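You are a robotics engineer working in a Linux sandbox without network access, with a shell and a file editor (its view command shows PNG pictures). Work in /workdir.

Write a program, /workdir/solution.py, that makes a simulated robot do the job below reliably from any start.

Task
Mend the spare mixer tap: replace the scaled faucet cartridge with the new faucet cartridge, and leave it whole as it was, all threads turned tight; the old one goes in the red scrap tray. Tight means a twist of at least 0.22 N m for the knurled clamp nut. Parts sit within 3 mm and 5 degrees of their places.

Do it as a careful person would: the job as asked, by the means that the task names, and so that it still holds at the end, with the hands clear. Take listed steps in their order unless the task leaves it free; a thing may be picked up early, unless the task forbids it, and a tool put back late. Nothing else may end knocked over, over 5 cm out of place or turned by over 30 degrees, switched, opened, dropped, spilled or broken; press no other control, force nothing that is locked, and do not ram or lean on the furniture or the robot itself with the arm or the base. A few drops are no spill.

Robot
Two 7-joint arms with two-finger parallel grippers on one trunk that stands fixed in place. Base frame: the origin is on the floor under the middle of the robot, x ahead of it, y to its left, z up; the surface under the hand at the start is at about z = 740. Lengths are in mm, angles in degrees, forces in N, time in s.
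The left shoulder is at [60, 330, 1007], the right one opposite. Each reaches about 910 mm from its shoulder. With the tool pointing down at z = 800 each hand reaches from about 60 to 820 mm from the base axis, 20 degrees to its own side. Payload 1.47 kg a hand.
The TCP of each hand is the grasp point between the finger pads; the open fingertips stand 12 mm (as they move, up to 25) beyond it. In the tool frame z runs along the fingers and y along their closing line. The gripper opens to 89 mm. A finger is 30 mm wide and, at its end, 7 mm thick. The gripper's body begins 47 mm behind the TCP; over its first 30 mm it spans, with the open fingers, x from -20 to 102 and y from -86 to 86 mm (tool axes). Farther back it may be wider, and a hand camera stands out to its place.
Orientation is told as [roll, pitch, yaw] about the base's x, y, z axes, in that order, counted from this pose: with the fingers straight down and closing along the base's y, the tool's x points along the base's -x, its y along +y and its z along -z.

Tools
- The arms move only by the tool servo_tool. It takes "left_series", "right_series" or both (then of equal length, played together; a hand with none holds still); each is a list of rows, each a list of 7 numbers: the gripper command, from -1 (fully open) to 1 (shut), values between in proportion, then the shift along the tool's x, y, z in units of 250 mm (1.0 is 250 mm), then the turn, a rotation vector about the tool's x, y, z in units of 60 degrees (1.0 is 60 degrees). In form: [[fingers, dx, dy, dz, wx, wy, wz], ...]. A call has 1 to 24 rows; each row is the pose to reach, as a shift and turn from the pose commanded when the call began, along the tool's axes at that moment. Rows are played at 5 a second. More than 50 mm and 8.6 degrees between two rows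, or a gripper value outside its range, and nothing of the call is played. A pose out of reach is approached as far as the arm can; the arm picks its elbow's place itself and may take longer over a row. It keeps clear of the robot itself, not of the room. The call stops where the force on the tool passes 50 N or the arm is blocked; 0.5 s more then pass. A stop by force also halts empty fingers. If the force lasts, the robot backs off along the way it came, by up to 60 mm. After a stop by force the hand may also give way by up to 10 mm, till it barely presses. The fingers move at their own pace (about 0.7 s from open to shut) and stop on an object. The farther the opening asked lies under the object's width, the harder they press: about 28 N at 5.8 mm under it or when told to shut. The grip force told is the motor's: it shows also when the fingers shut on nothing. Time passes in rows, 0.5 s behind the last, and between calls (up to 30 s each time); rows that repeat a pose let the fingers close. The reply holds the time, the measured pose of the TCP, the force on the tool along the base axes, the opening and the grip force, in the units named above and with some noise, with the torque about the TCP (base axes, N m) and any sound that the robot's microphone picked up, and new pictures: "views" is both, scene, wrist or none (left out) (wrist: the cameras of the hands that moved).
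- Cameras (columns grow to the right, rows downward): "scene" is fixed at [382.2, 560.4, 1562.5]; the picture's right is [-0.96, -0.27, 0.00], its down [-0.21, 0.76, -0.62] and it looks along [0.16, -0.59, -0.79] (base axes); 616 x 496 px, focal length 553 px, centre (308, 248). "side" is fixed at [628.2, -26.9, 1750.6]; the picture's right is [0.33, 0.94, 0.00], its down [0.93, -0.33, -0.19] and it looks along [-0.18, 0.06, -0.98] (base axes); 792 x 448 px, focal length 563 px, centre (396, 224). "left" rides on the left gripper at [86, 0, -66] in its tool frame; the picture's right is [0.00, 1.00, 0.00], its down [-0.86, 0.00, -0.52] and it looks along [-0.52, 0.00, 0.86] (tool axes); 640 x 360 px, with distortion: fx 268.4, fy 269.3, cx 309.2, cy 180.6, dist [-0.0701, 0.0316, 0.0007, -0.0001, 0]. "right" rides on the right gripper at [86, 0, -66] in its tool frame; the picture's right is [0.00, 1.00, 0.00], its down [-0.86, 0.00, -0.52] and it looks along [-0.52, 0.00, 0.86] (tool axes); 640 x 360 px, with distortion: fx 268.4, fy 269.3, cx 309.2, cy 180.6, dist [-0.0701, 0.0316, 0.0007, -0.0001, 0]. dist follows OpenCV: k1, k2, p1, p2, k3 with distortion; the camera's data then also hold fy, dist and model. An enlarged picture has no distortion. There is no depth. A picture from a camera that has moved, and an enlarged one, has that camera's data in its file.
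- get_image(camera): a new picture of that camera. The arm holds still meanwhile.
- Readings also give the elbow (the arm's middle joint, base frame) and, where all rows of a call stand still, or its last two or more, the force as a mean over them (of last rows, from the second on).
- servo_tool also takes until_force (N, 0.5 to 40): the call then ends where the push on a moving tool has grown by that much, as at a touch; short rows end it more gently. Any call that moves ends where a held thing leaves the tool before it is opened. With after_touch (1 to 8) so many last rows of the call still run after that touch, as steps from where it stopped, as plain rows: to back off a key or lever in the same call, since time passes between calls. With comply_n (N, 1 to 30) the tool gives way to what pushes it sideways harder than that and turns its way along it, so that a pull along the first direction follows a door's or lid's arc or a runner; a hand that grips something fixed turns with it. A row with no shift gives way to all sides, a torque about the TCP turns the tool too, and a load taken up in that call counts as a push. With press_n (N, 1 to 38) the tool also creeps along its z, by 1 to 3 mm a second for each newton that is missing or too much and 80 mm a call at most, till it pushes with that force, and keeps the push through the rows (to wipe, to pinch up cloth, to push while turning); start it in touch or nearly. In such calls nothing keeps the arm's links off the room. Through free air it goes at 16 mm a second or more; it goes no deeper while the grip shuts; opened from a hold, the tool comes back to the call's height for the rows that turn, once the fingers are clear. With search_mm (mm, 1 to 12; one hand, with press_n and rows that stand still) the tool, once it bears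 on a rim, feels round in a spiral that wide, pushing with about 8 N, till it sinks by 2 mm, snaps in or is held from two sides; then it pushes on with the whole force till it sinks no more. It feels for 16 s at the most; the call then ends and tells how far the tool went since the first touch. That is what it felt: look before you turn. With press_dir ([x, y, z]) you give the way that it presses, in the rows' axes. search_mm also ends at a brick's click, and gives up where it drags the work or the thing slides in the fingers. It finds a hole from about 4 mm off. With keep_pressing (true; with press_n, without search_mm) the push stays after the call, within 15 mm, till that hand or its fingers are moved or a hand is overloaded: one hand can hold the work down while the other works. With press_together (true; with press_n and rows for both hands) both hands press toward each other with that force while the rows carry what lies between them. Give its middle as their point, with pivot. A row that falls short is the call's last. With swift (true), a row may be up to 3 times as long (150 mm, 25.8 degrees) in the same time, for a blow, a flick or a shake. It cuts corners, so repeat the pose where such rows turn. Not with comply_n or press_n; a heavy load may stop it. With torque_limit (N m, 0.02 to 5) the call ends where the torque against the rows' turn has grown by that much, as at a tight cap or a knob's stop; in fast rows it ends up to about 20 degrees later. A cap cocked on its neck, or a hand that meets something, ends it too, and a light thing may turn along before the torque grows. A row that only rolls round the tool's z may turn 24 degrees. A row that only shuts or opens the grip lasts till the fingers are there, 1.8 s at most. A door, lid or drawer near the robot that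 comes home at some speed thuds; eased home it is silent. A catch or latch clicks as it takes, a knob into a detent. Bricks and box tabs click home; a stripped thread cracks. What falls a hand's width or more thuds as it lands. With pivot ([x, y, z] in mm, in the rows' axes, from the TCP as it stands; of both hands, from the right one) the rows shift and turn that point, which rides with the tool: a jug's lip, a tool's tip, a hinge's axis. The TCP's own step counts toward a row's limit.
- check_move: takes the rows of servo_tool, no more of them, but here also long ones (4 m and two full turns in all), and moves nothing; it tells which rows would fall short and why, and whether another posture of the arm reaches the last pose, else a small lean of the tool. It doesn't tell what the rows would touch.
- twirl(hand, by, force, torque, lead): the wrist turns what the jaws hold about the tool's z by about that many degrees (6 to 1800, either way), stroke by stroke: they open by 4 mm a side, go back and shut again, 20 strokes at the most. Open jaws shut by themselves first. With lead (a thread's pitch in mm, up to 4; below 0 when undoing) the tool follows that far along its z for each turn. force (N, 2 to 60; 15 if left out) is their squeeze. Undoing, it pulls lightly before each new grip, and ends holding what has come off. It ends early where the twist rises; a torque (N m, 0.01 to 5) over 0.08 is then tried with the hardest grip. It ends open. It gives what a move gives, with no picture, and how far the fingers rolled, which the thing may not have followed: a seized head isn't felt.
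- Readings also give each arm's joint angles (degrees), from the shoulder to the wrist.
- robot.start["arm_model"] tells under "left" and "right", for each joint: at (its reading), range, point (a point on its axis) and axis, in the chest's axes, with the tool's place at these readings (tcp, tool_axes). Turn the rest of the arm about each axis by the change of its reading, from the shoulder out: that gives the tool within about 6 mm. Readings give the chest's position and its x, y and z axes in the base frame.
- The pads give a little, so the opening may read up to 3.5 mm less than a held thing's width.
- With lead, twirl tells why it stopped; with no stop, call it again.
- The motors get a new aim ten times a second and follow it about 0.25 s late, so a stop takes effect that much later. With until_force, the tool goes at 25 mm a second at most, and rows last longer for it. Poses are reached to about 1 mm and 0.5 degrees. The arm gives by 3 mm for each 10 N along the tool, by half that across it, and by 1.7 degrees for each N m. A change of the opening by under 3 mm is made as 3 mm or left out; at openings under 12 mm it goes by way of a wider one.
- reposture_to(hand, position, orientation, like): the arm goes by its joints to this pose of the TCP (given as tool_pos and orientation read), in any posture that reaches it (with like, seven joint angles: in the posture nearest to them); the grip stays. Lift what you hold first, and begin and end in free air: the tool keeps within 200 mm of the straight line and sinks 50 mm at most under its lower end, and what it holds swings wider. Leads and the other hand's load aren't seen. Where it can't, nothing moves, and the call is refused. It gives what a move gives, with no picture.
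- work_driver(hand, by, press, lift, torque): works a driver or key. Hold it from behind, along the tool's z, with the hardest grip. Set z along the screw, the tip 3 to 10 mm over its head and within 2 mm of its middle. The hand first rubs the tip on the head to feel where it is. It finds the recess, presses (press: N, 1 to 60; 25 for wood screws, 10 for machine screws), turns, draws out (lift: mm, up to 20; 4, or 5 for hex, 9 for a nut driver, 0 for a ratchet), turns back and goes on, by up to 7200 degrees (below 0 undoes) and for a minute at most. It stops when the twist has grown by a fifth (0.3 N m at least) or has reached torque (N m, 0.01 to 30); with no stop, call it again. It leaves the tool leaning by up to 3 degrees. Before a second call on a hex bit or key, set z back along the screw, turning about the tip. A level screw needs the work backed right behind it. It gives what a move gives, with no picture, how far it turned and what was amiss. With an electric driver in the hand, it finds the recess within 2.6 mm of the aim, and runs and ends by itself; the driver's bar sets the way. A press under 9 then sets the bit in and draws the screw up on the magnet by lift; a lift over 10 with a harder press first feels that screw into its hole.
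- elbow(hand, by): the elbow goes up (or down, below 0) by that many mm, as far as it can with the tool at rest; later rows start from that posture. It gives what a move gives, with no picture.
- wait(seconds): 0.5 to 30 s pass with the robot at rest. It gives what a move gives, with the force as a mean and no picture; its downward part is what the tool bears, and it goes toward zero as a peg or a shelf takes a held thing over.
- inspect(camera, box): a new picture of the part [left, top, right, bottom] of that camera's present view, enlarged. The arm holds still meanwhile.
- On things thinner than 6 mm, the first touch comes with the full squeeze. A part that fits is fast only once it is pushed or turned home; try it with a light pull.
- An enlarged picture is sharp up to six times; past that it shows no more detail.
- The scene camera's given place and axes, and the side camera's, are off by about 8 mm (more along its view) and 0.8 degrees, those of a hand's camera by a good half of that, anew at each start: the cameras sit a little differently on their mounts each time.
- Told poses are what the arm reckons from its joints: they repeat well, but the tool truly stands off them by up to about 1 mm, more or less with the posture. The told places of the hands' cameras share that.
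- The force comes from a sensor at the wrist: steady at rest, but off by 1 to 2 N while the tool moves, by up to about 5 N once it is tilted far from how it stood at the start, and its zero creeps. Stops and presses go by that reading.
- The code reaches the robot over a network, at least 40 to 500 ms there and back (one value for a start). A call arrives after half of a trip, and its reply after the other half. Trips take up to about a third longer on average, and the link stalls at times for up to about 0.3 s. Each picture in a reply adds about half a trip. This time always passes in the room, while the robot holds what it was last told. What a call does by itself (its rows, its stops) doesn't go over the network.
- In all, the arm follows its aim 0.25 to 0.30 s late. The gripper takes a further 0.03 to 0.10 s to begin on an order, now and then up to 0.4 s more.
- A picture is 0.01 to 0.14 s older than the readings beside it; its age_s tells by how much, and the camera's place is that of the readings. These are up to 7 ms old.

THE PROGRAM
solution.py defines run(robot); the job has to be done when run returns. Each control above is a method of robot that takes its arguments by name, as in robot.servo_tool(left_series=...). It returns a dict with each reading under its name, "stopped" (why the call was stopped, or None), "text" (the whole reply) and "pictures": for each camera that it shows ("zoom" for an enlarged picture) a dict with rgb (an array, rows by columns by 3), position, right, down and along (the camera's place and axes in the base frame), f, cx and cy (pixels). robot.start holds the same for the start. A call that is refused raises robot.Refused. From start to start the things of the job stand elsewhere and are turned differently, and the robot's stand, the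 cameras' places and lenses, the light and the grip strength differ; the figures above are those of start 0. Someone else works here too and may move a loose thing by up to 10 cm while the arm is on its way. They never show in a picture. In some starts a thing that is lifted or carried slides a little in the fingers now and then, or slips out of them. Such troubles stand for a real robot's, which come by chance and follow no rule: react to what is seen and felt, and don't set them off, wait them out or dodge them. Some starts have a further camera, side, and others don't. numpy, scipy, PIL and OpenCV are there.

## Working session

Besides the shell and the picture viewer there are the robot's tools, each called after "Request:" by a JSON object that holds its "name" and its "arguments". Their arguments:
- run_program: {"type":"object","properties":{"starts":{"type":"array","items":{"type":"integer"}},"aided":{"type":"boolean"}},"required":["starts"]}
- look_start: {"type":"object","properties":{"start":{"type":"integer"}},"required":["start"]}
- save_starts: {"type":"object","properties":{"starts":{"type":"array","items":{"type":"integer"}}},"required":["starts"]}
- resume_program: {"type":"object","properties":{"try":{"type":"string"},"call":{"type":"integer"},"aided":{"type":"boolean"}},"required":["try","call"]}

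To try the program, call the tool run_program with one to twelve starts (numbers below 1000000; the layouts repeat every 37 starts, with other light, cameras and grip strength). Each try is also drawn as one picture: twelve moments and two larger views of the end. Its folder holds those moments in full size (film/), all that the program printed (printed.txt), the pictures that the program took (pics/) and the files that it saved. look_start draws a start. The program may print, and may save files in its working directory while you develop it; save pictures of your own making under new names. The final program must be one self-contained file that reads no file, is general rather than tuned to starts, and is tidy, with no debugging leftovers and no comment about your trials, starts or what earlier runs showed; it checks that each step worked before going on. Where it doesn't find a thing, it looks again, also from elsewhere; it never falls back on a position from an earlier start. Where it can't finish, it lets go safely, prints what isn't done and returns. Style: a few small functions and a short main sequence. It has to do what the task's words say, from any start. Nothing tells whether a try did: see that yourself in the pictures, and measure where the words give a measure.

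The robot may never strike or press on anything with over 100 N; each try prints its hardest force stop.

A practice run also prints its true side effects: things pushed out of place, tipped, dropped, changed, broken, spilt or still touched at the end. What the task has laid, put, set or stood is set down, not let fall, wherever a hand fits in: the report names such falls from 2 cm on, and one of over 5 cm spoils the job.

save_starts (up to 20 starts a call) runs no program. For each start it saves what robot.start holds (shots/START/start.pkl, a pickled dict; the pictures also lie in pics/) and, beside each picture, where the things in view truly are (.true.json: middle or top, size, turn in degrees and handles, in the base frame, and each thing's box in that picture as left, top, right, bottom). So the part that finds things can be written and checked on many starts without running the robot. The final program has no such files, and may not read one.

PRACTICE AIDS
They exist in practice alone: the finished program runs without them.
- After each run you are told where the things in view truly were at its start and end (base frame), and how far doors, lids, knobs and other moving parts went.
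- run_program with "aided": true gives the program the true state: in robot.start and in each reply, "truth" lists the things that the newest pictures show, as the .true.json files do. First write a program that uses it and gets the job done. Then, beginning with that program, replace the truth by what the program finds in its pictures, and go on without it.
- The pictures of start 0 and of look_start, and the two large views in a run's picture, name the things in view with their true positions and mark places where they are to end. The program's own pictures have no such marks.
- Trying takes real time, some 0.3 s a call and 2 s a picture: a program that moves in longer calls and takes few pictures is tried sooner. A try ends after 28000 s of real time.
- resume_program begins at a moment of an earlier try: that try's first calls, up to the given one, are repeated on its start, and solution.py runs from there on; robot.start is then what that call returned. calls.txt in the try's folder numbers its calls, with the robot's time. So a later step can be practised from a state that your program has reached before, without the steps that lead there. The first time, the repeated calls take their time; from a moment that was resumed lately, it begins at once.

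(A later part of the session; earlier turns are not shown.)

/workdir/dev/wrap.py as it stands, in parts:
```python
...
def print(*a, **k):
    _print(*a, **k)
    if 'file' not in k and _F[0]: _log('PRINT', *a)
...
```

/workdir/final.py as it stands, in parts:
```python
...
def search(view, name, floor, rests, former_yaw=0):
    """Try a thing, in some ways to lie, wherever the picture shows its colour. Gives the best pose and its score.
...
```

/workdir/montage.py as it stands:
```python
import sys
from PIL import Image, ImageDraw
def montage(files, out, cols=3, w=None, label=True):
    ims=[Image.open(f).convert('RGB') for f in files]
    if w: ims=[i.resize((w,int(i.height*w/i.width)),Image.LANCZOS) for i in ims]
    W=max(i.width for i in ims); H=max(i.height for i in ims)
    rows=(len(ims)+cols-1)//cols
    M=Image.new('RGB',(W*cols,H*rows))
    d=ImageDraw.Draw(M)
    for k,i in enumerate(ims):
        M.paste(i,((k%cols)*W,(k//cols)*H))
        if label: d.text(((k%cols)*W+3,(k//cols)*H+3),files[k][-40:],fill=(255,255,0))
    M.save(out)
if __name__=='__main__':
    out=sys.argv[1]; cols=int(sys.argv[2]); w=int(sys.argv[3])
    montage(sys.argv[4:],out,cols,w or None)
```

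View /workdir/runs/020_start852/film.png

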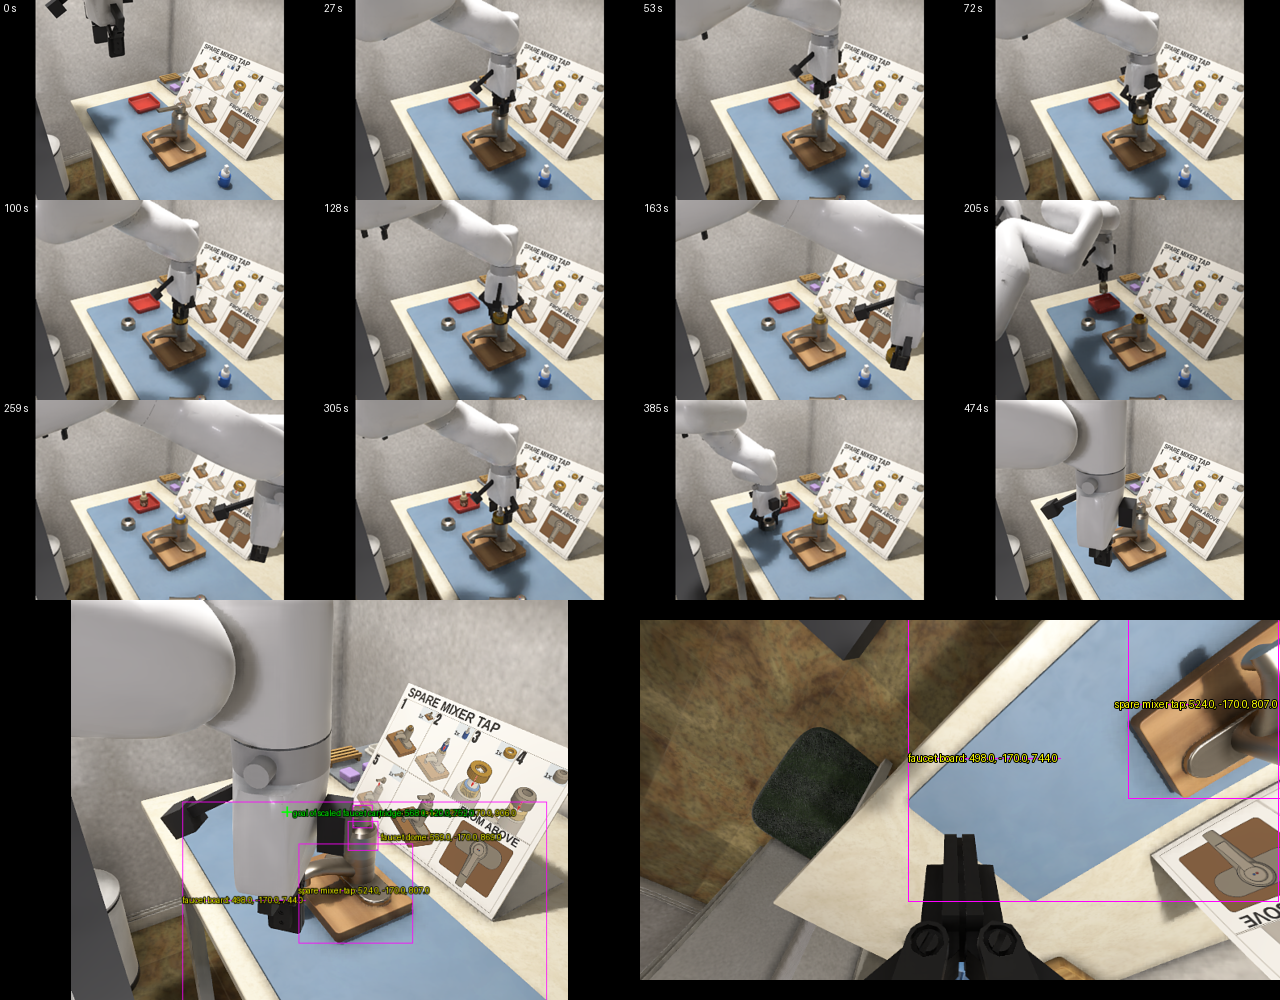

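```bash
cd /workdir && for s in 805 641 600 723 764; do echo == $s; grep -n -B6 -A14 'PRINT.*fingers are empty' runs/020_start$s/trace.txt | cut -c1-210 | head -75; done | head -260
```

```text
== 805
170-[301.3] #142 pick_up/grip/shut/jaws r 1  P 654.0 -299.9 825.2 O -0.3 -0.1 -96.9 F 0.1 -0.1 -0.1 M 0.06 0.10 0.01 gap 10.5 gf 27.8 J 9 33 -7 95 5 52 -83 | 
171-[302.8] #143 grip/let_go/open_for/jaws r 1  P 654.1 -300.0 825.3 O -0.3 -0.1 -96.9 F 0.3 -0.3 -0.1 M 0.06 0.03 0.01 gap 36.0 gf 0.1 J 9 33 -7 95 5 52 -83 | 
172-[304.6] #144 fetch/pick_up/grip/stroke r 4  P 654.2 -300.1 825.9 O -0.1 -0.4 173.2 F 0.6 0.1 -0.2 M -0.02 0.09 0.01 gap 36.0 gf 0.0 J 22 35 -24 95 17 54 -1 | 
173-[306.1] #145 pick_up/grip/shut/jaws r 1  P 653.9 -299.6 825.3 O 0.0 -0.5 173.5 F 0.4 0.3 0.1 M -0.04 0.07 0.01 gap 10.0 gf 27.9 J 22 35 -24 95 17 54 -1 | 
174-[307.9] #146 set_on/travel/rise/move r 6  P 653.4 -299.5 970.7 O 0.1 0.4 173.0 F 0.1 -0.1 -0.3 M 0.00 0.04 -0.01 gap 0.0 gf 21.4 J 23 26 -26 84 11 72 3 |  stopped in row 6 (right hand): the held thing left 
175-[309.4] #147 move/let_go/open_for/jaws r 1  P 653.4 -299.7 970.6 O 0.1 0.3 173.0 F 0.7 0.1 -0.4 M -0.01 0.11 -0.01 gap 36.0 gf 0.0 J 23 26 -26 84 11 72 3 | 
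176:[309.4] PRINT fit new: the fingers are empty
177-[311.7] #148 locate/look/travel/stroke r 7  P 653.6 -299.5 970.6 O 0.1 -0.5 -26.9 F 0.2 0.3 0.0 M -0.04 0.03 0.00 gap 36.0 gf 0.1 J 5 24 -2 85 1 71 -151 | 
178-[311.7] #149 fetch/locate/look/view r p019.png | 
179-[311.7]   > spot new True p19 653.2 -305.5 748.0 yaw 0.0 up 0.00 0.00 1.00 s0.67
180-[314.6] #150 pick_up/find_lug/travel/move r 3  P 652.7 -305.7 908.0 O 0.2 0.0 -27.6 F 0.4 0.3 -0.4 M -0.04 0.06 0.00 gap 36.0 gf 0.1 J 4 26 -2 91 1 62 -151 | 
181-[314.6] #151 fetch/pick_up/find_lug/view r p020.png | 
182-[316.9] #152 find_lug/travel/rise/move r 3  P 653.3 -305.5 970.4 O -0.1 0.2 -27.5 F 0.6 -0.1 -0.2 M 0.02 0.09 0.00 gap 36.0 gf 0.1 J 4 24 -2 84 1 72 -150 | 
183-[318.8] #153 pick_up/find_lug/travel/stroke r 5  P 653.7 -305.7 970.1 O 0.1 -0.3 -128.0 F 0.3 0.2 -0.2 M -0.03 0.04 0.00 gap 36.0 gf 0.1 J 14 25 -14 84 6 72 -53 | 
184-[320.3] #154 pick_up/find_lug/travel/move r 3  P 652.5 -305.1 907.4 O -0.2 -0.2 -127.8 F 0.3 -0.2 0.2 M 0.03 0.05 0.01 gap 36.0 gf 0.0 J 15 28 -16 91 8 63 -55 | 
185-[320.3] #155 fetch/pick_up/find_lug/view r p021.png | 
186-[320.3]   > find_lug 655.1 -306.5 748.0 yaw -7.6 up -0.00 0.00 1.00
187-[320.3]   > choose_grasp new square True q -90 hand 655.1 -306.5 825.5 yaw 82.4 up 0.00 0.00 1.00
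188-[322.6] #156 pick_up/travel/rise/move r 3  P 652.5 -305.1 971.1 O 0.1 0.2 -127.7 F 0.4 0.9 -0.3 M -0.14 0.07 0.00 gap 36.0 gf 0.1 J 15 25 -16 85 7 72 -54 | 
189-[324.9] #157 fetch/pick_up/travel/move r 7  P 655.3 -306.6 969.5 O 0.0 0.0 -97.4 F 0.5 0.3 -0.4 M -0.05 0.08 0.01 gap 36.0 gf 0.0 J 11 25 -11 84 5 72 -83 | 
190-[326.9] #158 fetch/pick_up/travel/move r 5  P 655.0 -306.1 870.1 O 0.0 0.0 -97.5 F 0.0 0.1 0.4 M -0.02 0.00 0.00 gap 36.0 gf 0.0 J 12 30 -12 93 7 58 -84 | 
--
197-[333.3] #162 pick_up/grip/shut/jaws r 1  P 654.6 -305.6 825.8 O 0.0 0.0 -97.8 F 0.3 0.4 -0.5 M -0.07 0.08 0.01 gap 10.0 gf 28.4 J 11 33 -11 96 8 52 -85 | 
198-[334.6] #163 grip/let_go/open_for/jaws r 1  P 654.7 -305.5 825.9 O 0.0 0.0 -97.7 F 0.3 0.2 -0.5 M -0.04 0.04 0.01 gap 36.0 gf 0.1 J 11 33 -11 96 8 52 -85 | 
199-[336.4] #164 fetch/pick_up/grip/stroke r 4  P 654.7 -305.1 825.8 O -0.4 0.0 171.9 F 0.4 0.3 -0.1 M -0.06 0.05 0.01 gap 36.0 gf 0.1 J 25 36 -28 95 20 54 -2 | 
200-[337.9] #165 pick_up/grip/shut/jaws r 1  P 654.5 -305.7 825.5 O -0.3 0.0 172.1 F 0.4 0.0 -0.3 M -0.03 0.07 0.01 gap 10.0 gf 27.6 J 25 36 -28 95 20 54 -2 | 
201-[339.9] #166 set_on/travel/rise/move r 6  P 654.9 -305.1 964.2 O 0.1 -0.1 172.1 F 0.3 0.2 -0.3 M -0.02 0.06 -0.01 gap 0.0 gf 21.6 J 25 28 -30 84 14 72 2 |  stopped in row 5 (right hand): the held thing left
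202-[341.6] #167 move/let_go/open_for/jaws r 1  P 654.8 -305.1 964.1 O 0.1 -0.2 172.1 F 0.3 0.3 -0.3 M -0.05 0.04 0.00 gap 36.0 gf 0.0 J 25 28 -30 84 14 72 2 | 
203:[341.6] PRINT fit new: the fingers are empty
204-[344.0] #168 locate/look/travel/stroke r 7  P 655.2 -305.3 964.2 O -0.2 0.0 -27.3 F 0.3 -0.2 -0.2 M 0.03 0.06 0.00 gap 36.0 gf 0.0 J 6 25 -5 84 2 71 -152 | 
205-[344.0] #169 fetch/locate/look/view r p024.png | 
206-[344.0]   > spot new True p24 656.1 -304.5 748.0 yaw 0.0 up 0.00 0.00 1.00 s0.68
207-[346.9] #170 pick_up/find_lug/travel/move r 3  P 655.8 -303.7 907.7 O 0.2 0.2 -27.6 F 0.3 -0.2 -0.5 M 0.03 0.04 0.00 gap 36.0 gf 0.0 J 6 27 -4 90 2 63 -151 | 
208-[346.9] #171 fetch/pick_up/find_lug/view r p025.png | 
209-[349.2] #172 find_lug/travel/rise/move r 3  P 655.2 -304.4 970.3 O 0.0 -0.1 -27.6 F 0.3 0.4 -0.3 M -0.06 0.04 0.00 gap 36.0 gf 0.1 J 5 25 -4 84 2 72 -151 | 
210-[351.1] #173 pick_up/find_lug/travel/stroke r 5  P 655.8 -304.7 970.7 O 0.3 0.0 -128.0 F 0.2 -0.1 0.1 M 0.02 0.04 0.00 gap 36.0 gf 0.0 J 17 26 -19 84 8 72 -55 | 
211-[352.7] #174 pick_up/find_lug/travel/move r 3  P 655.7 -303.9 907.8 O -0.1 0.0 -127.3 F 0.2 0.1 -0.1 M -0.02 0.02 -0.01 gap 36.0 gf 0.1 J 17 28 -18 90 9 63 -56 | 
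212-[352.7] #175 fetch/pick_up/find_lug/view r p026.png | 
213-[352.7]   > find_lug 657.4 -305.2 748.0 yaw -6.6 up -0.00 0.00 1.00
214-[352.7]   > choose_grasp new square True q -90 hand 657.4 -305.2 825.5 yaw 83.4 up 0.00 0.00 1.00
215-[355.0] #176 pick_up/travel/rise/move r 3  P 655.8 -303.9 969.7 O -0.1 0.0 -127.3 F 0.1 -0.1 -0.3 M 0.01 0.01 -0.01 gap 36.0 gf 0.0 J 16 26 -18 83 8 72 -55 | 
216-[357.4] #177 fetch/pick_up/travel/move r 7  P 657.4 -305.1 969.7 O 0.0 -0.1 -96.7 F 0.3 0.3 -0.4 M -0.05 0.05 0.00 gap 36.0 gf 0.1 J 14 26 -16 83 7 72 -85 | 
217-[359.3] #178 fetch/pick_up/travel/move r 5  P 657.3 -305.1 870.9 O 0.0 -0.1 -96.8 F 0.8 0.3 -0.4 M -0.05 0.11 0.00 gap 36.0 gf 0.1 J 14 30 -14 92 8 58 -86 | 
--
224-[365.8] #182 pick_up/grip/shut/jaws r 1  P 657.3 -304.4 825.0 O 0.0 -0.1 -96.3 F 0.6 0.1 0.0 M -0.02 0.09 0.00 gap 10.0 gf 27.6 J 13 34 -13 95 9 52 -87 | 
225-[367.3] #183 grip/let_go/open_for/jaws r 1  P 657.3 -304.4 825.1 O 0.0 -0.1 -96.3 F 0.4 0.0 0.0 M 0.00 0.06 0.00 gap 36.0 gf 0.0 J 13 34 -13 95 9 52 -87 | 
226-[369.0] #184 fetch/pick_up/grip/stroke r 4  P 658.2 -304.8 825.6 O -0.2 0.0 173.5 F -0.1 0.1 -0.5 M -0.02 -0.03 0.00 gap 36.0 gf 0.1 J 26 37 -29 94 21 54 -4 | 
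227-[370.6] #185 pick_up/grip/shut/jaws r 1  P 658.2 -304.6 825.5 O -0.2 0.0 173.7 F -0.1 0.1 -0.4 M -0.01 -0.03 0.00 gap 10.0 gf 28.5 J 26 37 -29 94 21 54 -4 | 
228-[372.4] #186 set_on/travel/rise/move r 6  P 657.7 -304.4 964.7 O 0.2 0.1 173.7 F 0.3 0.3 0.0 M -0.04 0.04 0.00 gap 0.0 gf 21.6 J 28 29 -34 83 16 72 -1 |  stopped in row 5 (right hand): the held thing left t
229-[374.0] #187 move/let_go/open_for/jaws r 1  P 657.7 -304.4 964.6 O 0.2 0.0 173.7 F 0.3 0.0 -0.1 M -0.01 0.04 -0.01 gap 36.0 gf 0.0 J 28 29 -34 83 16 73 -1 | 
230:[374.0] PRINT fit new: the fingers are empty
231-[376.3] #188 locate/look/travel/stroke r 7  P 657.5 -304.4 965.1 O -0.2 -0.3 -27.2 F -0.1 0.0 -0.5 M -0.01 -0.03 0.00 gap 36.0 gf 0.1 J 9 25 -8 84 3 71 -152 | 
232-[376.3] #189 fetch/locate/look/view r p029.png | 
233-[376.3]   > spot new True p29 671.8 -286.4 765.5 yaw 65.0 up -1.00 0.00 0.00 s0.75
234-[376.3]   > choose_grasp new square True q 0 hand 678.5 -271.9 781.3 yaw -115.0 up -0.00 0.00 1.00
235-[379.4] #190 fetch/pick_up/open_for/jaws r 1  P 657.5 -304.2 965.0 O -0.2 -0.3 -27.5 F -0.3 0.2 -1.0 M -0.03 -0.06 0.00 gap 60.8 gf 0.1 J 9 25 -8 84 3 71 -152 | 
236-[382.7] #191 fetch/pick_up/travel/stroke r 12  P 658.1 -304.3 964.7 O -0.3 -0.1 61.7 F 0.3 -0.3 0.1 M 0.03 0.02 -0.01 gap 60.8 gf 0.0 J 40 35 -53 83 28 76 104 | 
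237-[384.2] #192 fetch/pick_up/travel/move r 3  P 678.2 -271.3 969.5 O 0.3 0.4 65.3 F 0.0 0.4 -0.3 M -0.06 0.00 0.00 gap 60.8 gf 0.1 J 37 40 -49 73 29 80 104 | 
238-[386.4] #193 fetch/pick_up/travel/move r 6  P 678.8 -271.9 826.7 O 0.0 -0.1 64.9 F 0.5 0.1 -0.2 M -0.03 0.07 0.00 gap 60.8 gf 0.1 J 37 47 -44 86 35 62 101 | 
239-[386.4] #194 fit/fetch/pick_up/view r p030.png | 
240-[386.4]   > verify new True p30 670.7 -288.5 765.5 yaw 65.0 up -1.00 0.00 0.00
241-[386.4]   > turned_over new False 670.7 -288.5 765.5 yaw 65.0 up -1.00 0.00 0.00
242-[388.5] #195 fit/fetch/pick_up/move r 2  P 677.6 -274.2 826.5 O -0.1 -0.1 64.9 F 0.1 0.1 -0.4 M -0.02 0.01 -0.01 gap 60.8 gf 0.1 J 38 47 -45 86 36 62 100 | 
243-[391.9] #196 fit/fetch/pick_up/feel r 12 until_force=5 P 677.4 -274.0 780.5 O -0.1 -0.1 64.9 F 0.0 0.6 -0.4 M -0.11 -0.01 0.00 gap 60.8 gf 0.0 J 37 51 -42 87 38 57 99 | 
244-[391.9] #197 fit/fetch/pick_up/view r p031.png | 
== 641
19-[25.5] #12 remove/lay_aside/take_off/feel r 8 until_force=5 P 557.4 -171.0 916.0 O 0.0 -0.1 0.4 F 0.0 0.0 0.1 M 0.00 0.01 0.01 gap 61.2 gf 0.1 J 13 13 5 110 -1 57 -162 | 
20-[26.8] #13 take_off/grip/shut/jaws r 1  P 557.6 -169.9 916.2 O 0.0 0.3 0.5 F -1.7 2.0 0.6 M 0.10 0.00 -0.01 gap 34.7 gf 27.7 J 13 13 5 109 -1 58 -162 | 
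21-[27.9] #14 lay_aside/take_off/grip/shut r 2  P 557.6 -170.0 916.2 O 0.1 0.3 0.5 F -1.7 2.0 0.6 M 0.11 0.01 -0.01 gap 34.7 gf 27.8 J 13 13 5 109 -1 58 -162 | 
22-[29.1] #15 lay_aside/take_off/grip/shut r 2  P 557.6 -170.0 916.2 O 0.1 0.3 0.5 F -1.7 2.2 0.7 M 0.11 0.02 -0.01 gap 34.7 gf 28.5 J 13 13 5 109 -1 58 -162 | 
23-[31.3] #16 remove/lay_aside/take_off/feel r 10 until_force=25 P 558.0 -170.0 951.4 O -0.1 0.0 0.5 F -0.5 0.4 -0.1 M -0.06 -0.06 0.00 gap 0.0 gf 21.6 J 13 11 5 106 -1 63 -162 |  heard: pop stopped in row 10 (
24-[32.9] #17 feel/let_go/open_for/jaws r 1  P 557.8 -169.9 951.3 O -0.1 0.0 0.5 F -0.5 0.3 -0.1 M -0.04 -0.06 0.00 gap 61.2 gf 0.1 J 13 11 5 106 -1 63 -162 | 
25:[32.9] PRINT remove lever: the fingers are empty
26-[34.4] #18 locate/look/travel/move r 4  P 557.2 -171.0 970.6 O -0.1 0.0 -12.3 F 0.2 0.2 -0.2 M -0.02 0.04 0.00 gap 61.2 gf 0.0 J 14 10 4 104 -1 66 -149 | 
27-[34.4] #19 hover/locate/look/view r p002.png | 
28-[34.4]   > spot tap True p2 556.0 -170.8 748.0 yaw -179.3 up 0.00 0.00 1.00 s0.95
29-[36.2] #20 lay_aside/take_off/feel_top/jaws r 1  P 557.2 -170.8 970.3 O -0.1 0.0 -12.2 F 0.1 0.1 -0.3 M -0.02 0.02 0.00 gap 0.0 gf 20.3 J 14 10 4 104 -1 66 -149 | 
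30-[37.7] #21 take_off/feel_top/travel/move r 4  P 557.0 -170.8 970.3 O -0.1 0.0 0.6 F -0.3 -0.1 0.1 M 0.01 -0.04 0.00 gap 0.0 gf 20.4 J 13 10 6 104 -1 66 -162 | 
31-[40.1] #22 lay_aside/take_off/feel_top/feel r 10 until_force=4 P 557.0 -170.8 947.2 O -0.1 0.1 0.6 F -0.5 -0.1 0.8 M -0.01 -0.02 0.00 gap 0.0 gf 20.7 J 12 11 6 107 -1 62 -162 |  stopped in row 8 (right hand)
32-[40.1]   > feel_top lever 6.7 seated {142: np.float64(-0.2999999999999545)} axis 557.0 -170.8 748.0 yaw -179.3 up 0.00 0.00 1.00
33-[41.2] #23 remove/lay_aside/take_off/back_off r 2  P 556.8 -170.8 950.9 O -0.1 0.0 0.6 F -0.1 0.4 0.1 M -0.06 -0.01 0.00 gap 0.0 gf 20.5 J 12 11 6 106 -1 63 -162 | 
34-[42.5] #24 lay_aside/take_off/open_for/jaws r 1  P 556.9 -170.8 950.9 O -0.1 0.0 0.6 F -0.1 0.4 0.1 M -0.06 0.00 0.00 gap 61.2 gf 0.0 J 12 11 6 106 -1 63 -162 | 
35-[44.6] #25 remove/lay_aside/take_off/feel r 7 until_force=5 P 556.8 -171.1 922.6 O -0.1 0.1 0.6 F -0.1 0.1 0.1 M -0.01 0.00 0.00 gap 61.2 gf 0.1 J 12 12 6 109 -2 59 -162 | 
36-[46.5] #26 take_off/grip/shut/jaws r 1  P 557.2 -170.6 924.2 O -0.1 0.0 0.6 F -0.4 -0.2 2.4 M 0.03 0.03 0.00 gap 34.7 gf 27.8 J 12 12 6 109 -2 59 -162 | 
37-[49.2] #27 remove/lay_aside/take_off/feel r 10 until_force=25 P 557.0 -171.1 964.1 O -0.1 -0.1 0.6 F 0.2 0.0 -1.2 M 0.01 0.01 0.00 gap 34.7 gf 27.4 J 12 10 6 105 -1 65 -162 | 
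38-[52.7] #28 lay_aside/put_down/travel/move r 9  P 508.2 -410.8 968.6 O 0.1 0.2 -38.2 F 0.0 0.2 -1.1 M -0.06 -0.01 0.00 gap 34.7 gf 28.0 J -2 -3 -8 120 -0 63 -152 | 
39-[54.4] #29 lay_aside/put_down/travel/move r 5  P 511.3 -409.8 856.2 O 0.2 -20.5 -38.6 F 0.3 -1.1 9.8 M -0.08 0.01 0.02 gap 34.7 gf 27.6 J -4 -0 -6 144 -29 21 -125 | 
--
190-[296.0] #157 pick_up/grip/shut/jaws r 1  P 445.3 5.8 772.9 O 0.4 0.0 11.0 F 0.1 -0.1 0.1 M 0.01 0.01 -0.01 gap 49.0 gf 27.0 J 22 26 19 119 -13 37 -141 | 
191-[297.1] #158 grip/let_go/open_for/jaws r 1  P 445.3 5.8 772.9 O 0.4 0.0 11.0 F 0.0 0.0 0.1 M -0.01 0.00 0.00 gap 73.1 gf 0.0 J 22 26 19 119 -13 37 -141 | 
192-[298.7] #159 fetch/pick_up/grip/stroke r 4  P 445.6 5.4 773.0 O 0.2 0.4 -79.1 F 0.0 0.3 -0.2 M -0.04 0.00 0.00 gap 73.1 gf 0.1 J 39 25 2 120 -1 35 -60 | 
193-[300.6] #160 pick_up/grip/shut/jaws r 1  P 445.7 5.3 773.2 O 0.2 0.3 -78.8 F -0.2 -0.1 -0.1 M 0.01 -0.03 0.00 gap 49.0 gf 27.3 J 39 25 2 119 -1 36 -60 | 
194-[302.4] #161 set_on/travel/rise/move r 8  P 445.4 5.0 959.2 O 0.0 0.1 -78.7 F -0.4 0.0 0.2 M -0.01 -0.04 0.00 gap 0.3 gf 2.8 J 38 8 3 108 -0 63 -60 |  heard: thud stopped in row 7 (right hand): the held thi
195-[303.9] #162 move/let_go/open_for/jaws r 1  P 445.5 4.9 959.3 O -0.1 0.0 -78.8 F -0.3 -0.1 0.0 M 0.02 -0.04 0.00 gap 73.1 gf 0.0 J 38 8 3 108 -0 64 -60 | 
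196:[303.9] PRINT fit nut: the fingers are empty
197-[305.0] #163 look/travel/rise/move r 2  P 445.3 4.8 970.4 O -0.1 0.0 -78.8 F 0.0 0.1 0.1 M -0.01 0.00 0.00 gap 73.1 gf 0.1 J 38 8 3 107 -0 65 -60 | 
198-[306.5] #164 locate/look/travel/stroke r 4  P 445.0 5.1 970.2 O 0.1 -0.2 11.5 F -0.2 -0.4 -0.2 M 0.06 -0.03 -0.01 gap 73.1 gf 0.0 J 32 8 10 108 -1 65 -149 | 
199-[306.5] #165 fetch/locate/look/view r p020.png | 
200-[306.5]   > spot nut True p20 462.1 7.0 748.0 yaw 0.0 up 0.00 0.00 1.00 s0.75
201-[306.5]   > choose_grasp nut square True q -90 hand 462.1 7.0 773.0 yaw -165.0 up 0.00 0.00 1.00
202-[308.7] #166 fetch/pick_up/travel/move r 2  P 462.5 6.2 969.4 O -0.1 0.3 14.5 F 0.0 -0.1 0.0 M 0.02 0.01 0.00 gap 73.1 gf 0.1 J 31 11 10 104 -2 66 -153 | 
203-[310.6] #167 fetch/pick_up/travel/move r 6  P 462.4 7.8 817.6 O 0.1 -0.1 15.0 F 0.0 0.4 0.1 M -0.06 0.00 0.00 gap 73.1 gf 0.0 J 33 22 8 115 -4 43 -152 | 
204-[310.6] #168 fit/fetch/pick_up/view r p021.png | 
205-[310.6]   > verify nut True p21 461.2 7.0 748.0 yaw 0.0 up 0.00 0.00 1.00
206-[312.6] #169 fetch/pick_up/turned_over/jaws r 1  P 462.5 7.9 818.0 O 0.1 -0.2 15.0 F -0.1 0.4 0.1 M -0.06 -0.01 0.01 gap 0.0 gf 22.3 J 33 22 8 115 -4 43 -152 | 
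207-[315.3] #170 fetch/pick_up/turned_over/feel r 10 until_force=4 P 461.2 7.3 788.3 O 0.1 -0.2 15.0 F 0.1 0.1 0.8 M -0.01 0.02 0.01 gap 0.0 gf 21.6 J 33 25 8 116 -5 39 -151 |  stopped in row 10 (right hand): t
208-[316.4] #171 fetch/pick_up/turned_over/move r 2  P 462.8 7.4 818.3 O 0.1 -0.2 15.0 F 0.1 0.3 -0.2 M -0.05 0.02 0.00 gap 0.0 gf 23.0 J 32 22 8 115 -4 43 -152 | 
209-[316.4]   > turned_over nut False 461.2 7.0 748.0 yaw 0.0 up 0.00 0.00 1.00
210-[317.9] #172 fetch/pick_up/open_for/jaws r 1  P 463.0 7.3 818.2 O 0.1 -0.2 14.9 F -0.1 0.3 -0.3 M -0.04 -0.01 0.00 gap 73.1 gf 0.1 J 32 22 8 115 -4 43 -152 | 
== 600
141-[226.9] #120 grip/let_go/open_for/jaws l 1  P 454.3 -144.9 825.3 O 0.1 -0.2 45.0 F 0.2 -0.1 0.2 M 0.01 0.04 0.01 gap 36.0 gf 0.0 J 55 37 -6 89 4 54 -87 | 
142-[228.4] #121 fetch/pick_up/grip/stroke l 4  P 454.8 -144.5 825.1 O -0.2 -0.3 135.3 F 0.3 -0.2 0.1 M 0.03 0.05 0.01 gap 36.0 gf 0.0 J 67 39 -22 88 16 56 -4 | 
143-[229.5] #122 pick_up/grip/shut/jaws l 1  P 454.6 -144.6 825.2 O -0.2 -0.3 135.1 F 0.4 -0.3 0.2 M 0.03 0.08 0.01 gap 14.0 gf 27.7 J 67 39 -22 88 16 56 -4 | 
144-[231.4] #123 look/travel/rise/move l 6  P 453.4 -144.2 970.6 O -0.2 0.2 135.2 F 0.5 0.0 -0.5 M 0.00 0.08 0.01 gap 14.0 gf 27.9 J 68 31 -25 76 13 75 -2 | 
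145-[233.4] #124 locate/look/travel/stroke l 7  P 454.7 -144.5 970.2 O 0.0 -0.2 -15.6 F 0.2 0.1 -0.1 M -0.03 0.03 0.00 gap 0.0 gf 22.7 J 52 30 -2 76 1 74 -146 |  heard: thud stopped in row 7 (left hand): the he
146-[234.7] #125 stroke/let_go/open_for/jaws l 1  P 454.6 -144.7 970.3 O 0.0 -0.2 -15.6 F 0.0 -0.2 0.1 M 0.02 0.01 0.00 gap 36.0 gf 0.0 J 52 30 -2 76 1 74 -146 | 
147:[234.7] PRINT scrap old: the fingers are empty
148-[235.8] #126 locate/look/travel/move l 2  P 454.5 -144.7 970.3 O 0.0 -0.2 -20.2 F 0.4 0.1 0.4 M -0.02 0.06 0.01 gap 36.0 gf 0.2 J 51 30 -1 76 0 74 -150 | 
149-[235.8] #127 scrap/locate/look/view l p012.png | 
150-[235.8]   > spot old True p12 448.5 -148.5 748.0 yaw 17.0 up 0.00 0.00 1.00 s0.89
151-[238.4] #128 locate/look/travel/move l 2  P 448.6 -148.7 969.3 O -0.3 0.2 -20.9 F 0.4 -0.4 0.0 M 0.07 0.07 0.01 gap 36.0 gf 0.1 J 51 30 -0 76 0 74 -150 | 
152-[238.4] #129 fetch/locate/look/view l p013.png | 
153-[238.4]   > spot old True p13 448.5 -148.5 748.0 yaw 13.0 up 0.00 0.00 1.00 s0.87
154-[238.4]   > choose_grasp old square True q 90 hand 448.5 -148.5 825.5 yaw -167.0 up 0.00 0.00 1.00
155-[242.3] #130 fetch/pick_up/travel/move l 8  P 448.3 -147.8 970.7 O 0.3 -0.1 12.9 F 0.1 0.0 0.3 M 0.00 0.02 0.01 gap 36.0 gf 0.0 J 54 30 -5 76 2 74 -117 | 
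156-[244.0] #131 fetch/pick_up/travel/move l 5  P 448.9 -148.8 869.6 O 0.0 0.0 12.9 F 0.1 -0.2 0.5 M 0.02 0.02 0.00 gap 36.0 gf 0.1 J 55 34 -6 87 4 60 -118 | 
157-[244.0] #132 scrap/fetch/pick_up/view l p014.png | 
158-[244.0]   > verify old True p14 448.6 -148.6 748.0 yaw 17.0 up 0.00 0.00 1.00
159-[244.0]   > turned_over old False 448.6 -148.6 748.0 yaw 17.0 up 0.00 0.00 1.00
160-[245.5] #133 scrap/fetch/pick_up/move l 2  P 448.1 -148.8 871.3 O 0.0 0.0 17.2 F 0.2 0.1 0.6 M 0.00 0.03 0.00 gap 36.0 gf 0.1 J 56 34 -6 87 4 60 -114 | 
161-[248.6] #134 scrap/fetch/pick_up/feel l 12 until_force=5 P 449.2 -148.6 825.2 O 0.0 0.0 17.2 F 0.2 0.2 0.5 M -0.02 0.04 0.01 gap 36.0 gf 0.1 J 55 37 -5 89 4 54 -114 | 
== 723
40-[59.1] #30 take_off/grip/shut/jaws r 1  P 557.5 -69.6 876.7 O 0.1 0.2 0.4 F 0.2 0.0 0.3 M 0.04 0.05 -0.02 gap 53.9 gf 27.8 J 24 23 4 102 -2 55 -152 | 
41-[60.3] #31 grip/let_go/open_for/jaws r 1  P 557.5 -69.6 876.7 O 0.1 0.2 0.9 F -0.2 -0.1 0.1 M 0.01 -0.03 0.00 gap 80.3 gf 0.0 J 24 23 4 102 -2 55 -152 | 
42-[61.8] #32 lay_aside/take_off/grip/stroke r 4  P 557.0 -68.5 876.0 O -0.3 -0.3 -89.4 F -0.4 0.7 0.2 M -0.10 -0.05 -0.01 gap 80.3 gf 0.1 J 34 23 -7 102 3 55 -65 | 
43-[63.5] #33 take_off/grip/shut/jaws r 1  P 557.7 -70.1 876.2 O -0.2 -0.3 -89.3 F -0.1 0.6 -0.2 M -0.08 -0.02 0.00 gap 53.9 gf 27.7 J 36 23 -10 102 5 55 -66 | 
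44-[66.3] #34 remove/lay_aside/take_off/feel r 11 until_force=25 P 557.6 -69.5 911.6 O 0.1 -0.1 -89.2 F 0.9 0.7 -0.8 M 0.01 0.01 0.02 gap 9.9 gf 28.0 J 36 20 -10 100 4 60 -66 |  heard: pop stopped in row 10 (ri
45-[67.7] #35 feel/let_go/open_for/jaws r 1  P 557.6 -69.6 911.7 O 0.1 -0.2 -89.2 F 0.1 0.2 -0.2 M -0.02 0.01 0.00 gap 80.0 gf 0.0 J 36 20 -10 100 4 60 -66 | 
46:[67.7] PRINT remove dome: the fingers are empty
47-[69.0] #36 look/travel/rise/move r 3  P 558.2 -69.4 970.6 O 0.1 -0.1 -89.2 F -0.3 0.1 0.0 M -0.02 -0.04 0.00 gap 80.0 gf 0.1 J 36 18 -10 94 3 69 -65 | 
48-[70.4] #37 locate/look/travel/stroke r 4  P 558.1 -69.2 970.7 O -0.2 0.2 -2.4 F -0.1 0.4 -0.5 M -0.06 -0.02 0.00 gap 80.0 gf 0.0 J 26 18 2 93 -1 69 -150 | 
49-[70.4] #38 hover/locate/look/view r p004.png | 
50-[70.4]   > spot tap True p4 557.8 -70.0 748.0 yaw -179.5 up 0.00 0.00 1.00 s0.96
51-[72.0] #39 lay_aside/take_off/feel_top/jaws r 1  P 558.1 -69.7 970.1 O -0.2 0.2 -2.7 F -0.4 0.0 0.2 M -0.01 -0.05 -0.01 gap 23.9 gf 0.1 J 26 18 2 94 -1 69 -149 | 
52-[73.0] #40 take_off/feel_top/travel/move r 2  P 557.6 -70.2 970.3 O 0.2 -0.3 0.7 F 0.0 0.5 0.3 M -0.08 0.00 0.01 gap 23.9 gf 0.1 J 25 17 3 94 -1 68 -153 | 
53-[77.0] #41 lay_aside/take_off/feel_top/feel r 17 until_force=4 P 558.1 -69.9 911.2 O 0.2 -0.3 0.6 F -0.4 0.2 0.7 M -0.05 -0.02 0.00 gap 23.9 gf 0.4 J 27 20 0 100 -0 59 -153 |  stopped in row 17 (right hand):
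54-[77.0]   > feel_top dome 1.1 seated {142: np.float64(-0.2999999999999545), 104: np.float64(-0.03846153846154721)} axis 557.7 -70.1 748.0 yaw -179.5 up 0.00 0.00 1.00
55-[78.0] #42 remove/lay_aside/take_off/back_off r 2  P 557.0 -70.3 915.3 O 0.2 -0.3 0.6 F 0.0 0.2 -0.1 M -0.03 0.01 0.00 gap 23.9 gf 0.1 J 27 20 0 100 -0 60 -153 | 
56-[79.2] #43 lay_aside/take_off/open_for/jaws r 1  P 557.1 -70.3 915.1 O 0.2 -0.3 0.6 F -0.1 0.3 -0.2 M -0.03 -0.01 0.00 gap 80.0 gf 0.2 J 27 20 0 100 -0 60 -153 | 
57-[81.9] #44 remove/lay_aside/take_off/feel r 10 until_force=5 P 558.1 -69.9 877.7 O 0.2 -0.3 0.6 F -0.3 0.3 0.2 M -0.04 -0.04 0.00 gap 80.0 gf 0.0 J 27 22 1 103 -0 54 -153 | 
58-[83.6] #45 take_off/grip/shut/jaws r 1  P 557.9 -69.9 877.4 O 0.3 -0.3 0.6 F -0.3 0.3 0.3 M -0.04 -0.02 0.00 gap 53.9 gf 27.4 J 27 22 1 103 -0 54 -153 | 
59-[84.8] #46 grip/let_go/open_for/jaws r 1  P 557.9 -69.9 877.4 O 0.3 -0.3 0.6 F -0.1 0.3 0.2 M -0.05 -0.01 0.00 gap 80.3 gf 0.1 J 27 22 1 103 -0 54 -153 | 
60-[86.4] #47 lay_aside/take_off/grip/stroke r 4  P 557.9 -69.5 877.4 O 0.3 0.3 -89.4 F -0.3 0.3 0.3 M -0.04 -0.03 0.01 gap 80.3 gf 0.0 J 39 23 -13 103 6 55 -67 | 
== 764
39-[54.7] #29 take_off/grip/shut/jaws r 1  P 608.0 -70.5 875.1 O 0.0 -0.1 0.2 F 0.1 0.0 0.0 M 0.01 0.03 0.00 gap 54.1 gf 27.7 J 14 32 15 90 -9 60 -149 | 
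40-[55.8] #30 grip/let_go/open_for/jaws r 1  P 608.0 -70.5 875.2 O 0.0 -0.2 0.2 F 0.2 -0.2 -0.1 M 0.03 0.03 0.00 gap 80.4 gf 0.1 J 14 32 15 90 -9 60 -149 | 
41-[57.2] #31 lay_aside/take_off/grip/stroke r 4  P 607.5 -70.9 875.1 O -0.2 -0.2 -90.3 F 0.1 -0.3 0.0 M 0.04 0.02 0.01 gap 80.4 gf 0.0 J 25 31 1 89 -0 60 -64 | 
42-[58.9] #32 take_off/grip/shut/jaws r 1  P 607.7 -70.6 875.4 O 0.1 0.0 -89.8 F -0.1 0.0 0.0 M 0.00 0.00 0.00 gap 54.1 gf 27.5 J 25 31 1 90 -0 59 -64 |  heard: pop
43-[61.9] #33 remove/lay_aside/take_off/feel r 10 until_force=25 P 607.5 -70.4 915.5 O 0.3 0.0 -89.8 F -0.8 -0.1 -0.1 M 0.01 -0.08 0.01 gap 10.0 gf 27.8 J 25 29 1 87 -1 64 -64 |  stopped in row 10 (right hand):
44-[63.3] #34 feel/let_go/open_for/jaws r 1  P 607.5 -70.4 915.7 O 0.4 0.0 -89.8 F -0.1 0.0 -0.1 M 0.02 -0.02 0.00 gap 80.1 gf 0.1 J 25 28 1 87 -1 64 -64 | 
45:[63.3] PRINT remove dome: the fingers are empty
46-[64.5] #35 look/travel/rise/move r 3  P 608.3 -70.0 970.0 O -0.2 0.1 -89.8 F -0.2 0.2 0.1 M -0.03 -0.03 0.00 gap 80.1 gf 0.1 J 24 27 2 80 -0 73 -65 | 
47-[65.8] #36 locate/look/travel/stroke r 4  P 608.0 -70.7 969.8 O -0.1 0.2 -4.4 F -0.1 0.1 -0.2 M -0.01 -0.03 0.00 gap 80.1 gf 0.1 J 14 28 16 80 -8 74 -146 | 
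48-[65.8] #37 hover/locate/look/view r p004.png | 
49-[65.8]   > spot tap True p4 607.6 -70.1 748.0 yaw -179.5 up 0.00 0.00 1.00 s0.95
50-[67.3] #38 lay_aside/take_off/feel_top/jaws r 1  P 608.1 -70.7 970.1 O -0.1 0.2 -4.7 F 0.0 0.1 -0.1 M -0.02 -0.02 0.00 gap 23.6 gf 0.0 J 14 28 16 80 -8 74 -146 | 
51-[68.2] #39 take_off/feel_top/travel/move r 2  P 607.8 -70.4 969.8 O -0.1 0.3 0.5 F 0.0 -0.1 0.0 M 0.01 0.00 0.00 gap 23.6 gf 0.1 J 13 28 16 80 -8 74 -150 | 
52-[72.2] #40 lay_aside/take_off/feel_top/feel r 17 until_force=4 P 608.5 -70.2 910.3 O -0.1 0.3 0.5 F -0.1 -0.1 0.9 M -0.03 -0.03 0.01 gap 23.6 gf 0.1 J 13 30 16 86 -9 65 -150 |  stopped in row 17 (right hand)
53-[72.2]   > feel_top dome 0.2 seated {142: np.float64(-1.6000000000000227), 104: np.float64(-1.2384615384615927)} axis 607.7 -70.6 748.0 yaw -179.5 up 0.00 0.00 1.00
54-[73.2] #41 remove/lay_aside/take_off/back_off r 2  P 607.6 -70.1 914.1 O -0.1 0.3 0.5 F 0.0 0.3 0.1 M -0.02 0.00 0.01 gap 23.6 gf 0.1 J 13 30 16 86 -9 66 -150 | 
55-[74.5] #42 lay_aside/take_off/open_for/jaws r 1  P 607.6 -70.0 914.6 O -0.1 0.2 0.5 F -0.2 0.0 0.0 M 0.01 -0.03 0.00 gap 79.6 gf 0.1 J 13 30 16 86 -9 66 -150 | 
56-[77.1] #43 remove/lay_aside/take_off/feel r 10 until_force=5 P 607.7 -70.2 875.8 O -0.1 0.3 0.5 F -0.1 0.2 0.1 M -0.02 -0.02 0.00 gap 79.6 gf 0.1 J 13 32 16 89 -10 60 -149 | 
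57-[78.8] #44 take_off/grip/shut/jaws r 1  P 607.6 -70.2 876.1 O -0.1 0.3 0.5 F -0.2 0.1 0.1 M -0.02 -0.04 0.00 gap 54.4 gf 27.7 J 13 32 16 89 -10 60 -149 | 
58-[79.8] #45 grip/let_go/open_for/jaws r 1  P 607.6 -70.2 876.0 O -0.1 0.3 0.5 F -0.3 0.1 0.1 M 0.00 -0.04 0.00 gap 79.6 gf 0.1 J 13 32 16 89 -10 60 -149 | 
59-[81.1] #46 lay_aside/take_off/grip/stroke r 4  P 608.1 -70.5 875.9 O -0.3 0.1 -89.6 F 0.0 -0.3 -0.2 M 0.04 0.00 -0.01 gap 79.6 gf 0.0 J 24 31 2 89 -1 60 -65 | 
```

```bash
cd /workdir && sed -n 38,46p runs/020_start641/trace.txt | cut -c1-230; echo; python - <<'EOF'
import re,glob
for f in sorted(glob.glob('runs/020_*/trace.txt')+glob.glob('runs/017_*/trace.txt')):
    for l in open(f):
        m=re.search(r' F (\S+) (\S+) (\S+)',l)
        if m and ('travel' in l or 'park' in l or 'rise' in l) and max(abs(float(v)) for v in m.groups())>3.5: print(f[5:-10],l[:190].rstrip())
EOF
grep -n -B14 -A16 'PRINT fit dome' runs/020_start893/trace.txt | cut -c1-200
```

```text
[52.7] #28 lay_aside/put_down/travel/move r 9  P 508.2 -410.8 968.6 O 0.1 0.2 -38.2 F 0.0 0.2 -1.1 M -0.06 -0.01 0.00 gap 34.7 gf 28.0 J -2 -3 -8 120 -0 63 -152 | 
[54.4] #29 lay_aside/put_down/travel/move r 5  P 511.3 -409.8 856.2 O 0.2 -20.5 -38.6 F 0.3 -1.1 9.8 M -0.08 0.01 0.02 gap 34.7 gf 27.6 J -4 -0 -6 144 -29 21 -125 | 
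[55.5] #30 lay_aside/put_down/travel/move r 2  P 509.7 -409.8 853.5 O 0.7 -20.4 -38.8 F 1.3 -0.6 16.5 M 0.06 0.03 0.00 gap 34.7 gf 27.3 J -4 -0 -6 144 -28 20 -126 | 
[56.6] #31 lay_aside/put_down/travel/move r 2  P 508.9 -409.7 849.8 O 0.2 -20.1 -38.5 F 1.7 -1.4 19.3 M 0.09 0.10 0.02 gap 34.7 gf 27.7 J -4 0 -6 144 -29 20 -125 | 
[57.8] #32 remove/lay_aside/put_down/feel r 22 until_force=4 P 509.9 -409.3 848.3 O 0.2 -20.2 -38.5 F -0.3 0.1 -0.6 M 0.00 -0.02 0.01 gap 34.7 gf 27.2 J -4 0 -6 144 -29 20 -125 |  stopped in row 3 (right hand): the force on the to
[59.3] #33 remove/lay_aside/put_down/feel r 17 until_force=10 P 510.5 -411.1 845.8 O 0.3 -20.1 -38.5 F -0.7 0.3 0.9 M 0.08 0.04 0.02 gap 34.3 gf 26.6 J -4 1 -6 144 -29 19 -125 |  stopped in row 4 (right hand): the force on the too
[60.7] #34 put_down/let_go/open_for/jaws r 1  P 509.3 -409.9 845.6 O 0.2 -20.1 -38.5 F 0.0 0.1 0.7 M 0.02 0.03 0.01 gap 60.9 gf 0.1 J -4 1 -6 144 -29 19 -124 | 
[62.6] #35 locate/look/travel/move r 6  P 515.4 -415.9 970.8 O 0.0 -0.1 -40.6 F 0.1 0.0 -0.2 M 0.00 0.02 0.01 gap 60.9 gf 0.1 J -4 -1 -7 118 -0 63 -150 | 
[62.6] #36 put_down/locate/look/view r p003.png | 

020_start641 [54.4] #29 lay_aside/put_down/travel/move r 5  P 511.3 -409.8 856.2 O 0.2 -20.5 -38.6 F 0.3 -1.1 9.8 M -0.08 0.01 0.02 gap 34.7 gf 27.6 J -4 -0 -6 144 -29 21 -125 |
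020_start641 [55.5] #30 lay_aside/put_down/travel/move r 2  P 509.7 -409.8 853.5 O 0.7 -20.4 -38.8 F 1.3 -0.6 16.5 M 0.06 0.03 0.00 gap 34.7 gf 27.3 J -4 -0 -6 144 -28 20 -126 |
020_start641 [56.6] #31 lay_aside/put_down/travel/move r 2  P 508.9 -409.7 849.8 O 0.2 -20.1 -38.5 F 1.7 -1.4 19.3 M 0.09 0.10 0.02 gap 34.7 gf 27.7 J -4 0 -6 144 -29 20 -125 |
262-[467.5]   > spot tap True p26 606.0 -122.3 748.0 yaw -179.8 up 0.00 0.00 1.00 s0.96
263-[469.9] #225 fit/feel_top/jaws r 1  P 607.3 -120.5 969.6 O 0.1 0.0 -9.4 F -0.4 -0.3 0.1 M 0.05 -0.06 0.00 gap 34.1 gf 0.0 J 12 23 12 87 -5 71 -147 | 
264-[471.6] #226 fit/feel_top/travel/move r 3  P 608.9 -121.2 970.9 O 0.1 -0.1 0.4 F -1.0 0.1 -0.4 M 0.00 -0.15 0.00 gap 34.1 gf 0.1 J 10 23 13 86 -5 71 -156 | 
265-[476.8] #227 fit/feel_top/feel r 21 until_force=4 P 608.5 -121.2 896.0 O 0.0 0.0 0.3 F -0.5 0.1 0.8 M -0.01 -0.05 0.01 gap 34.1 gf 0.1 J 10 26 13 94 -7 60 -155 |  stopped in row 21 (right hand): t
266-[476.8]   > feel_top nut 0.2 seated {142: np.float64(-0.20000000000004547), 104: np.float64(0.06153846153847553), 107: np.float64(0.26923076923083045), 84: np.float64(-0.20000000000004547)} axis 6
267-[478.6] #228 look/travel/rise/move r 4  P 608.3 -120.9 970.7 O 0.1 -0.1 0.3 F -0.3 0.3 -0.2 M -0.04 -0.06 0.01 gap 34.1 gf 0.0 J 10 23 14 87 -6 71 -156 | 
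268-[481.1] #229 locate/look/travel/move r 8  P 516.6 -308.6 969.8 O -0.1 0.1 -27.2 F -0.6 0.2 -0.1 M -0.04 -0.08 0.01 gap 34.1 gf 0.0 J -3 -2 5 119 0 63 -150 | 
269-[481.1] #230 fetch/locate/look/view r p027.png | 
270-[481.1]   > spot dome True p27 516.3 -307.9 748.0 yaw -117.1 up 0.00 0.00 1.00 s0.67
271-[481.1]   > choose_grasp dome square True q -90 hand 516.3 -307.9 772.5 yaw 152.9 up 0.00 0.00 1.00
272-[483.7] #231 fetch/pick_up/open_for/jaws r 1  P 516.7 -308.3 969.7 O -0.2 0.1 -27.2 F -0.5 0.2 0.1 M -0.03 -0.07 0.01 gap 79.6 gf 0.0 J -3 -2 5 119 0 63 -150 | 
273-[485.8] #232 fetch/pick_up/travel/move r 6  P 517.2 -307.3 817.3 O 0.0 0.0 -27.2 F -0.7 0.3 0.2 M -0.03 -0.10 0.01 gap 79.6 gf 0.0 J -2 11 5 130 -2 38 -149 | 
274-[485.8] #233 fit/fetch/pick_up/view r p028.png | 
275-[485.8]   > verify dome False p28 516.3 -307.9 748.0 yaw -117.1 up 0.00 0.00 1.00
276:[485.8] PRINT fit dome: it is not where it was
277-[488.7] #234 look/travel/rise/move r 6  P 516.7 -307.1 970.5 O 0.1 0.0 -27.2 F -0.8 0.2 0.0 M -0.02 -0.12 0.00 gap 79.6 gf 0.0 J -3 -2 6 119 0 63 -150 | 
278-[490.6] #235 locate/look/travel/unfold r 0  P 583.4 -130.2 1050.0 O 0.1 0.1 -9.0 F -0.9 0.2 0.1 M -0.03 -0.14 -0.02 gap 79.6 gf 0.0 J 19 17 3 82 -1 81 -150 | 
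279-[492.4] #236 locate/look/travel/move r 4  P 609.2 -121.6 969.9 O 0.0 0.1 -9.1 F -0.5 -0.2 -0.1 M 0.02 -0.07 0.00 gap 79.6 gf 0.1 J 18 23 3 86 -1 71 -149 | 
280-[492.4] #237 hover/locate/look/view r p029.png | 
281-[492.4]   > spot tap True p29 606.2 -122.0 748.0 yaw -179.8 up 0.00 0.00 1.00 s0.96
282-[495.8] #238 locate/look/travel/move r 8  P 515.3 -307.8 969.8 O 0.1 -0.1 -27.5 F -0.9 0.2 0.3 M -0.02 -0.13 0.00 gap 79.6 gf 0.0 J 8 -3 -5 120 -0 63 -150 | 
283-[495.8] #239 fetch/locate/look/view r p030.png | 
284-[495.8]   > spot dome True p30 465.5 -334.0 748.0 yaw -117.1 up 0.00 0.00 1.00 s0.75
285-[498.2] #240 locate/look/travel/move r 3  P 465.7 -333.8 970.2 O 0.1 -0.1 -30.2 F -0.6 0.2 0.0 M -0.02 -0.09 0.01 gap 79.6 gf 0.1 J 6 -12 -6 129 -1 63 -149 | 
286-[498.2] #241 fetch/locate/look/view r p031.png | 
287-[498.2]   > spot dome True p31 465.0 -333.9 748.0 yaw -117.1 up 0.00 0.00 1.00 s0.74
288-[498.2]   > choose_grasp dome square True q -90 hand 465.0 -333.9 772.5 yaw 152.9 up 0.00 0.00 1.00
289-[501.2] #242 fetch/pick_up/travel/move r 6  P 464.4 -334.2 817.3 O -0.3 0.0 -27.4 F -0.5 0.0 -0.1 M -0.01 -0.05 0.00 gap 79.6 gf 0.0 J 6 3 -7 142 0 36 -153 | 
290-[501.2] #243 fit/fetch/pick_up/view r p032.png | 
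291-[501.2]   > verify dome True p32 466.2 -332.6 748.0 yaw -117.1 up 0.00 0.00 1.00
292-[503.5] #244 fit/fetch/pick_up/move r 2  P 466.1 -332.7 817.5 O -0.3 0.0 -27.4 F -0.8 0.8 0.4 M -0.11 -0.10 0.00 gap 79.6 gf 0.1 J 6 3 -6 141 0 36 -153 | 
```

```bash
cd /workdir && sed -n 46,52p runs/020_start641/trace.txt | cut -c1-200; ls runs/020_start641/film; python montage.py tmp/m.png 3 616 $(ls runs/020_start641/film/*.png | head -4) runs/020_start641/p002.png runs/020_start641/p003.png; grep -n 'put_down/feel' runs/0{17,20}_*/trace.txt | grep -c 'until_force=10'
```

```text
[62.6] #36 put_down/locate/look/view r p003.png | 
[62.6]   > spot lever True p3 565.0 -458.3 754.0 yaw 141.5 up -0.34 0.00 0.94 s0.82
[67.1] #37 locate/look/travel/unfold r 0  P 611.9 -427.5 1049.9 O 0.0 0.2 -40.0 F 0.2 -0.2 -0.4 M 0.03 0.04 0.01 gap 60.9 gf 0.0 J -10 17 0 82 0 82 -150 | 
[68.8] #38 locate/look/travel/move r 5  P 564.8 -458.7 970.5 O -0.2 0.0 -44.3 F 0.0 0.2 0.1 M -0.02 0.01 0.01 gap 60.9 gf 0.0 J -13 10 -1 104 0 66 -150 | 
[68.8] #39 put_down/locate/look/view r p004.png | 
[68.8]   > spot lever True p4 565.8 -458.6 754.0 yaw 141.5 up -0.34 0.00 0.94 s0.85
[73.9] #40 locate/look/travel/move r 10  P 556.9 -170.3 969.0 O 0.3 -0.3 -12.0 F -0.2 -0.1 0.1 M 0.02 -0.03 0.00 gap 60.9 gf 0.1 J 4 10 15 105 -3 65 -148 | 
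00_0s.png
01_27s.png
02_53s.png
03_82s.png
04_105s.png
05_135s.png
06_180s.png
07_231s.png
08_288s.png
09_360s.png
10_446s.png
11_535s.png
1
```

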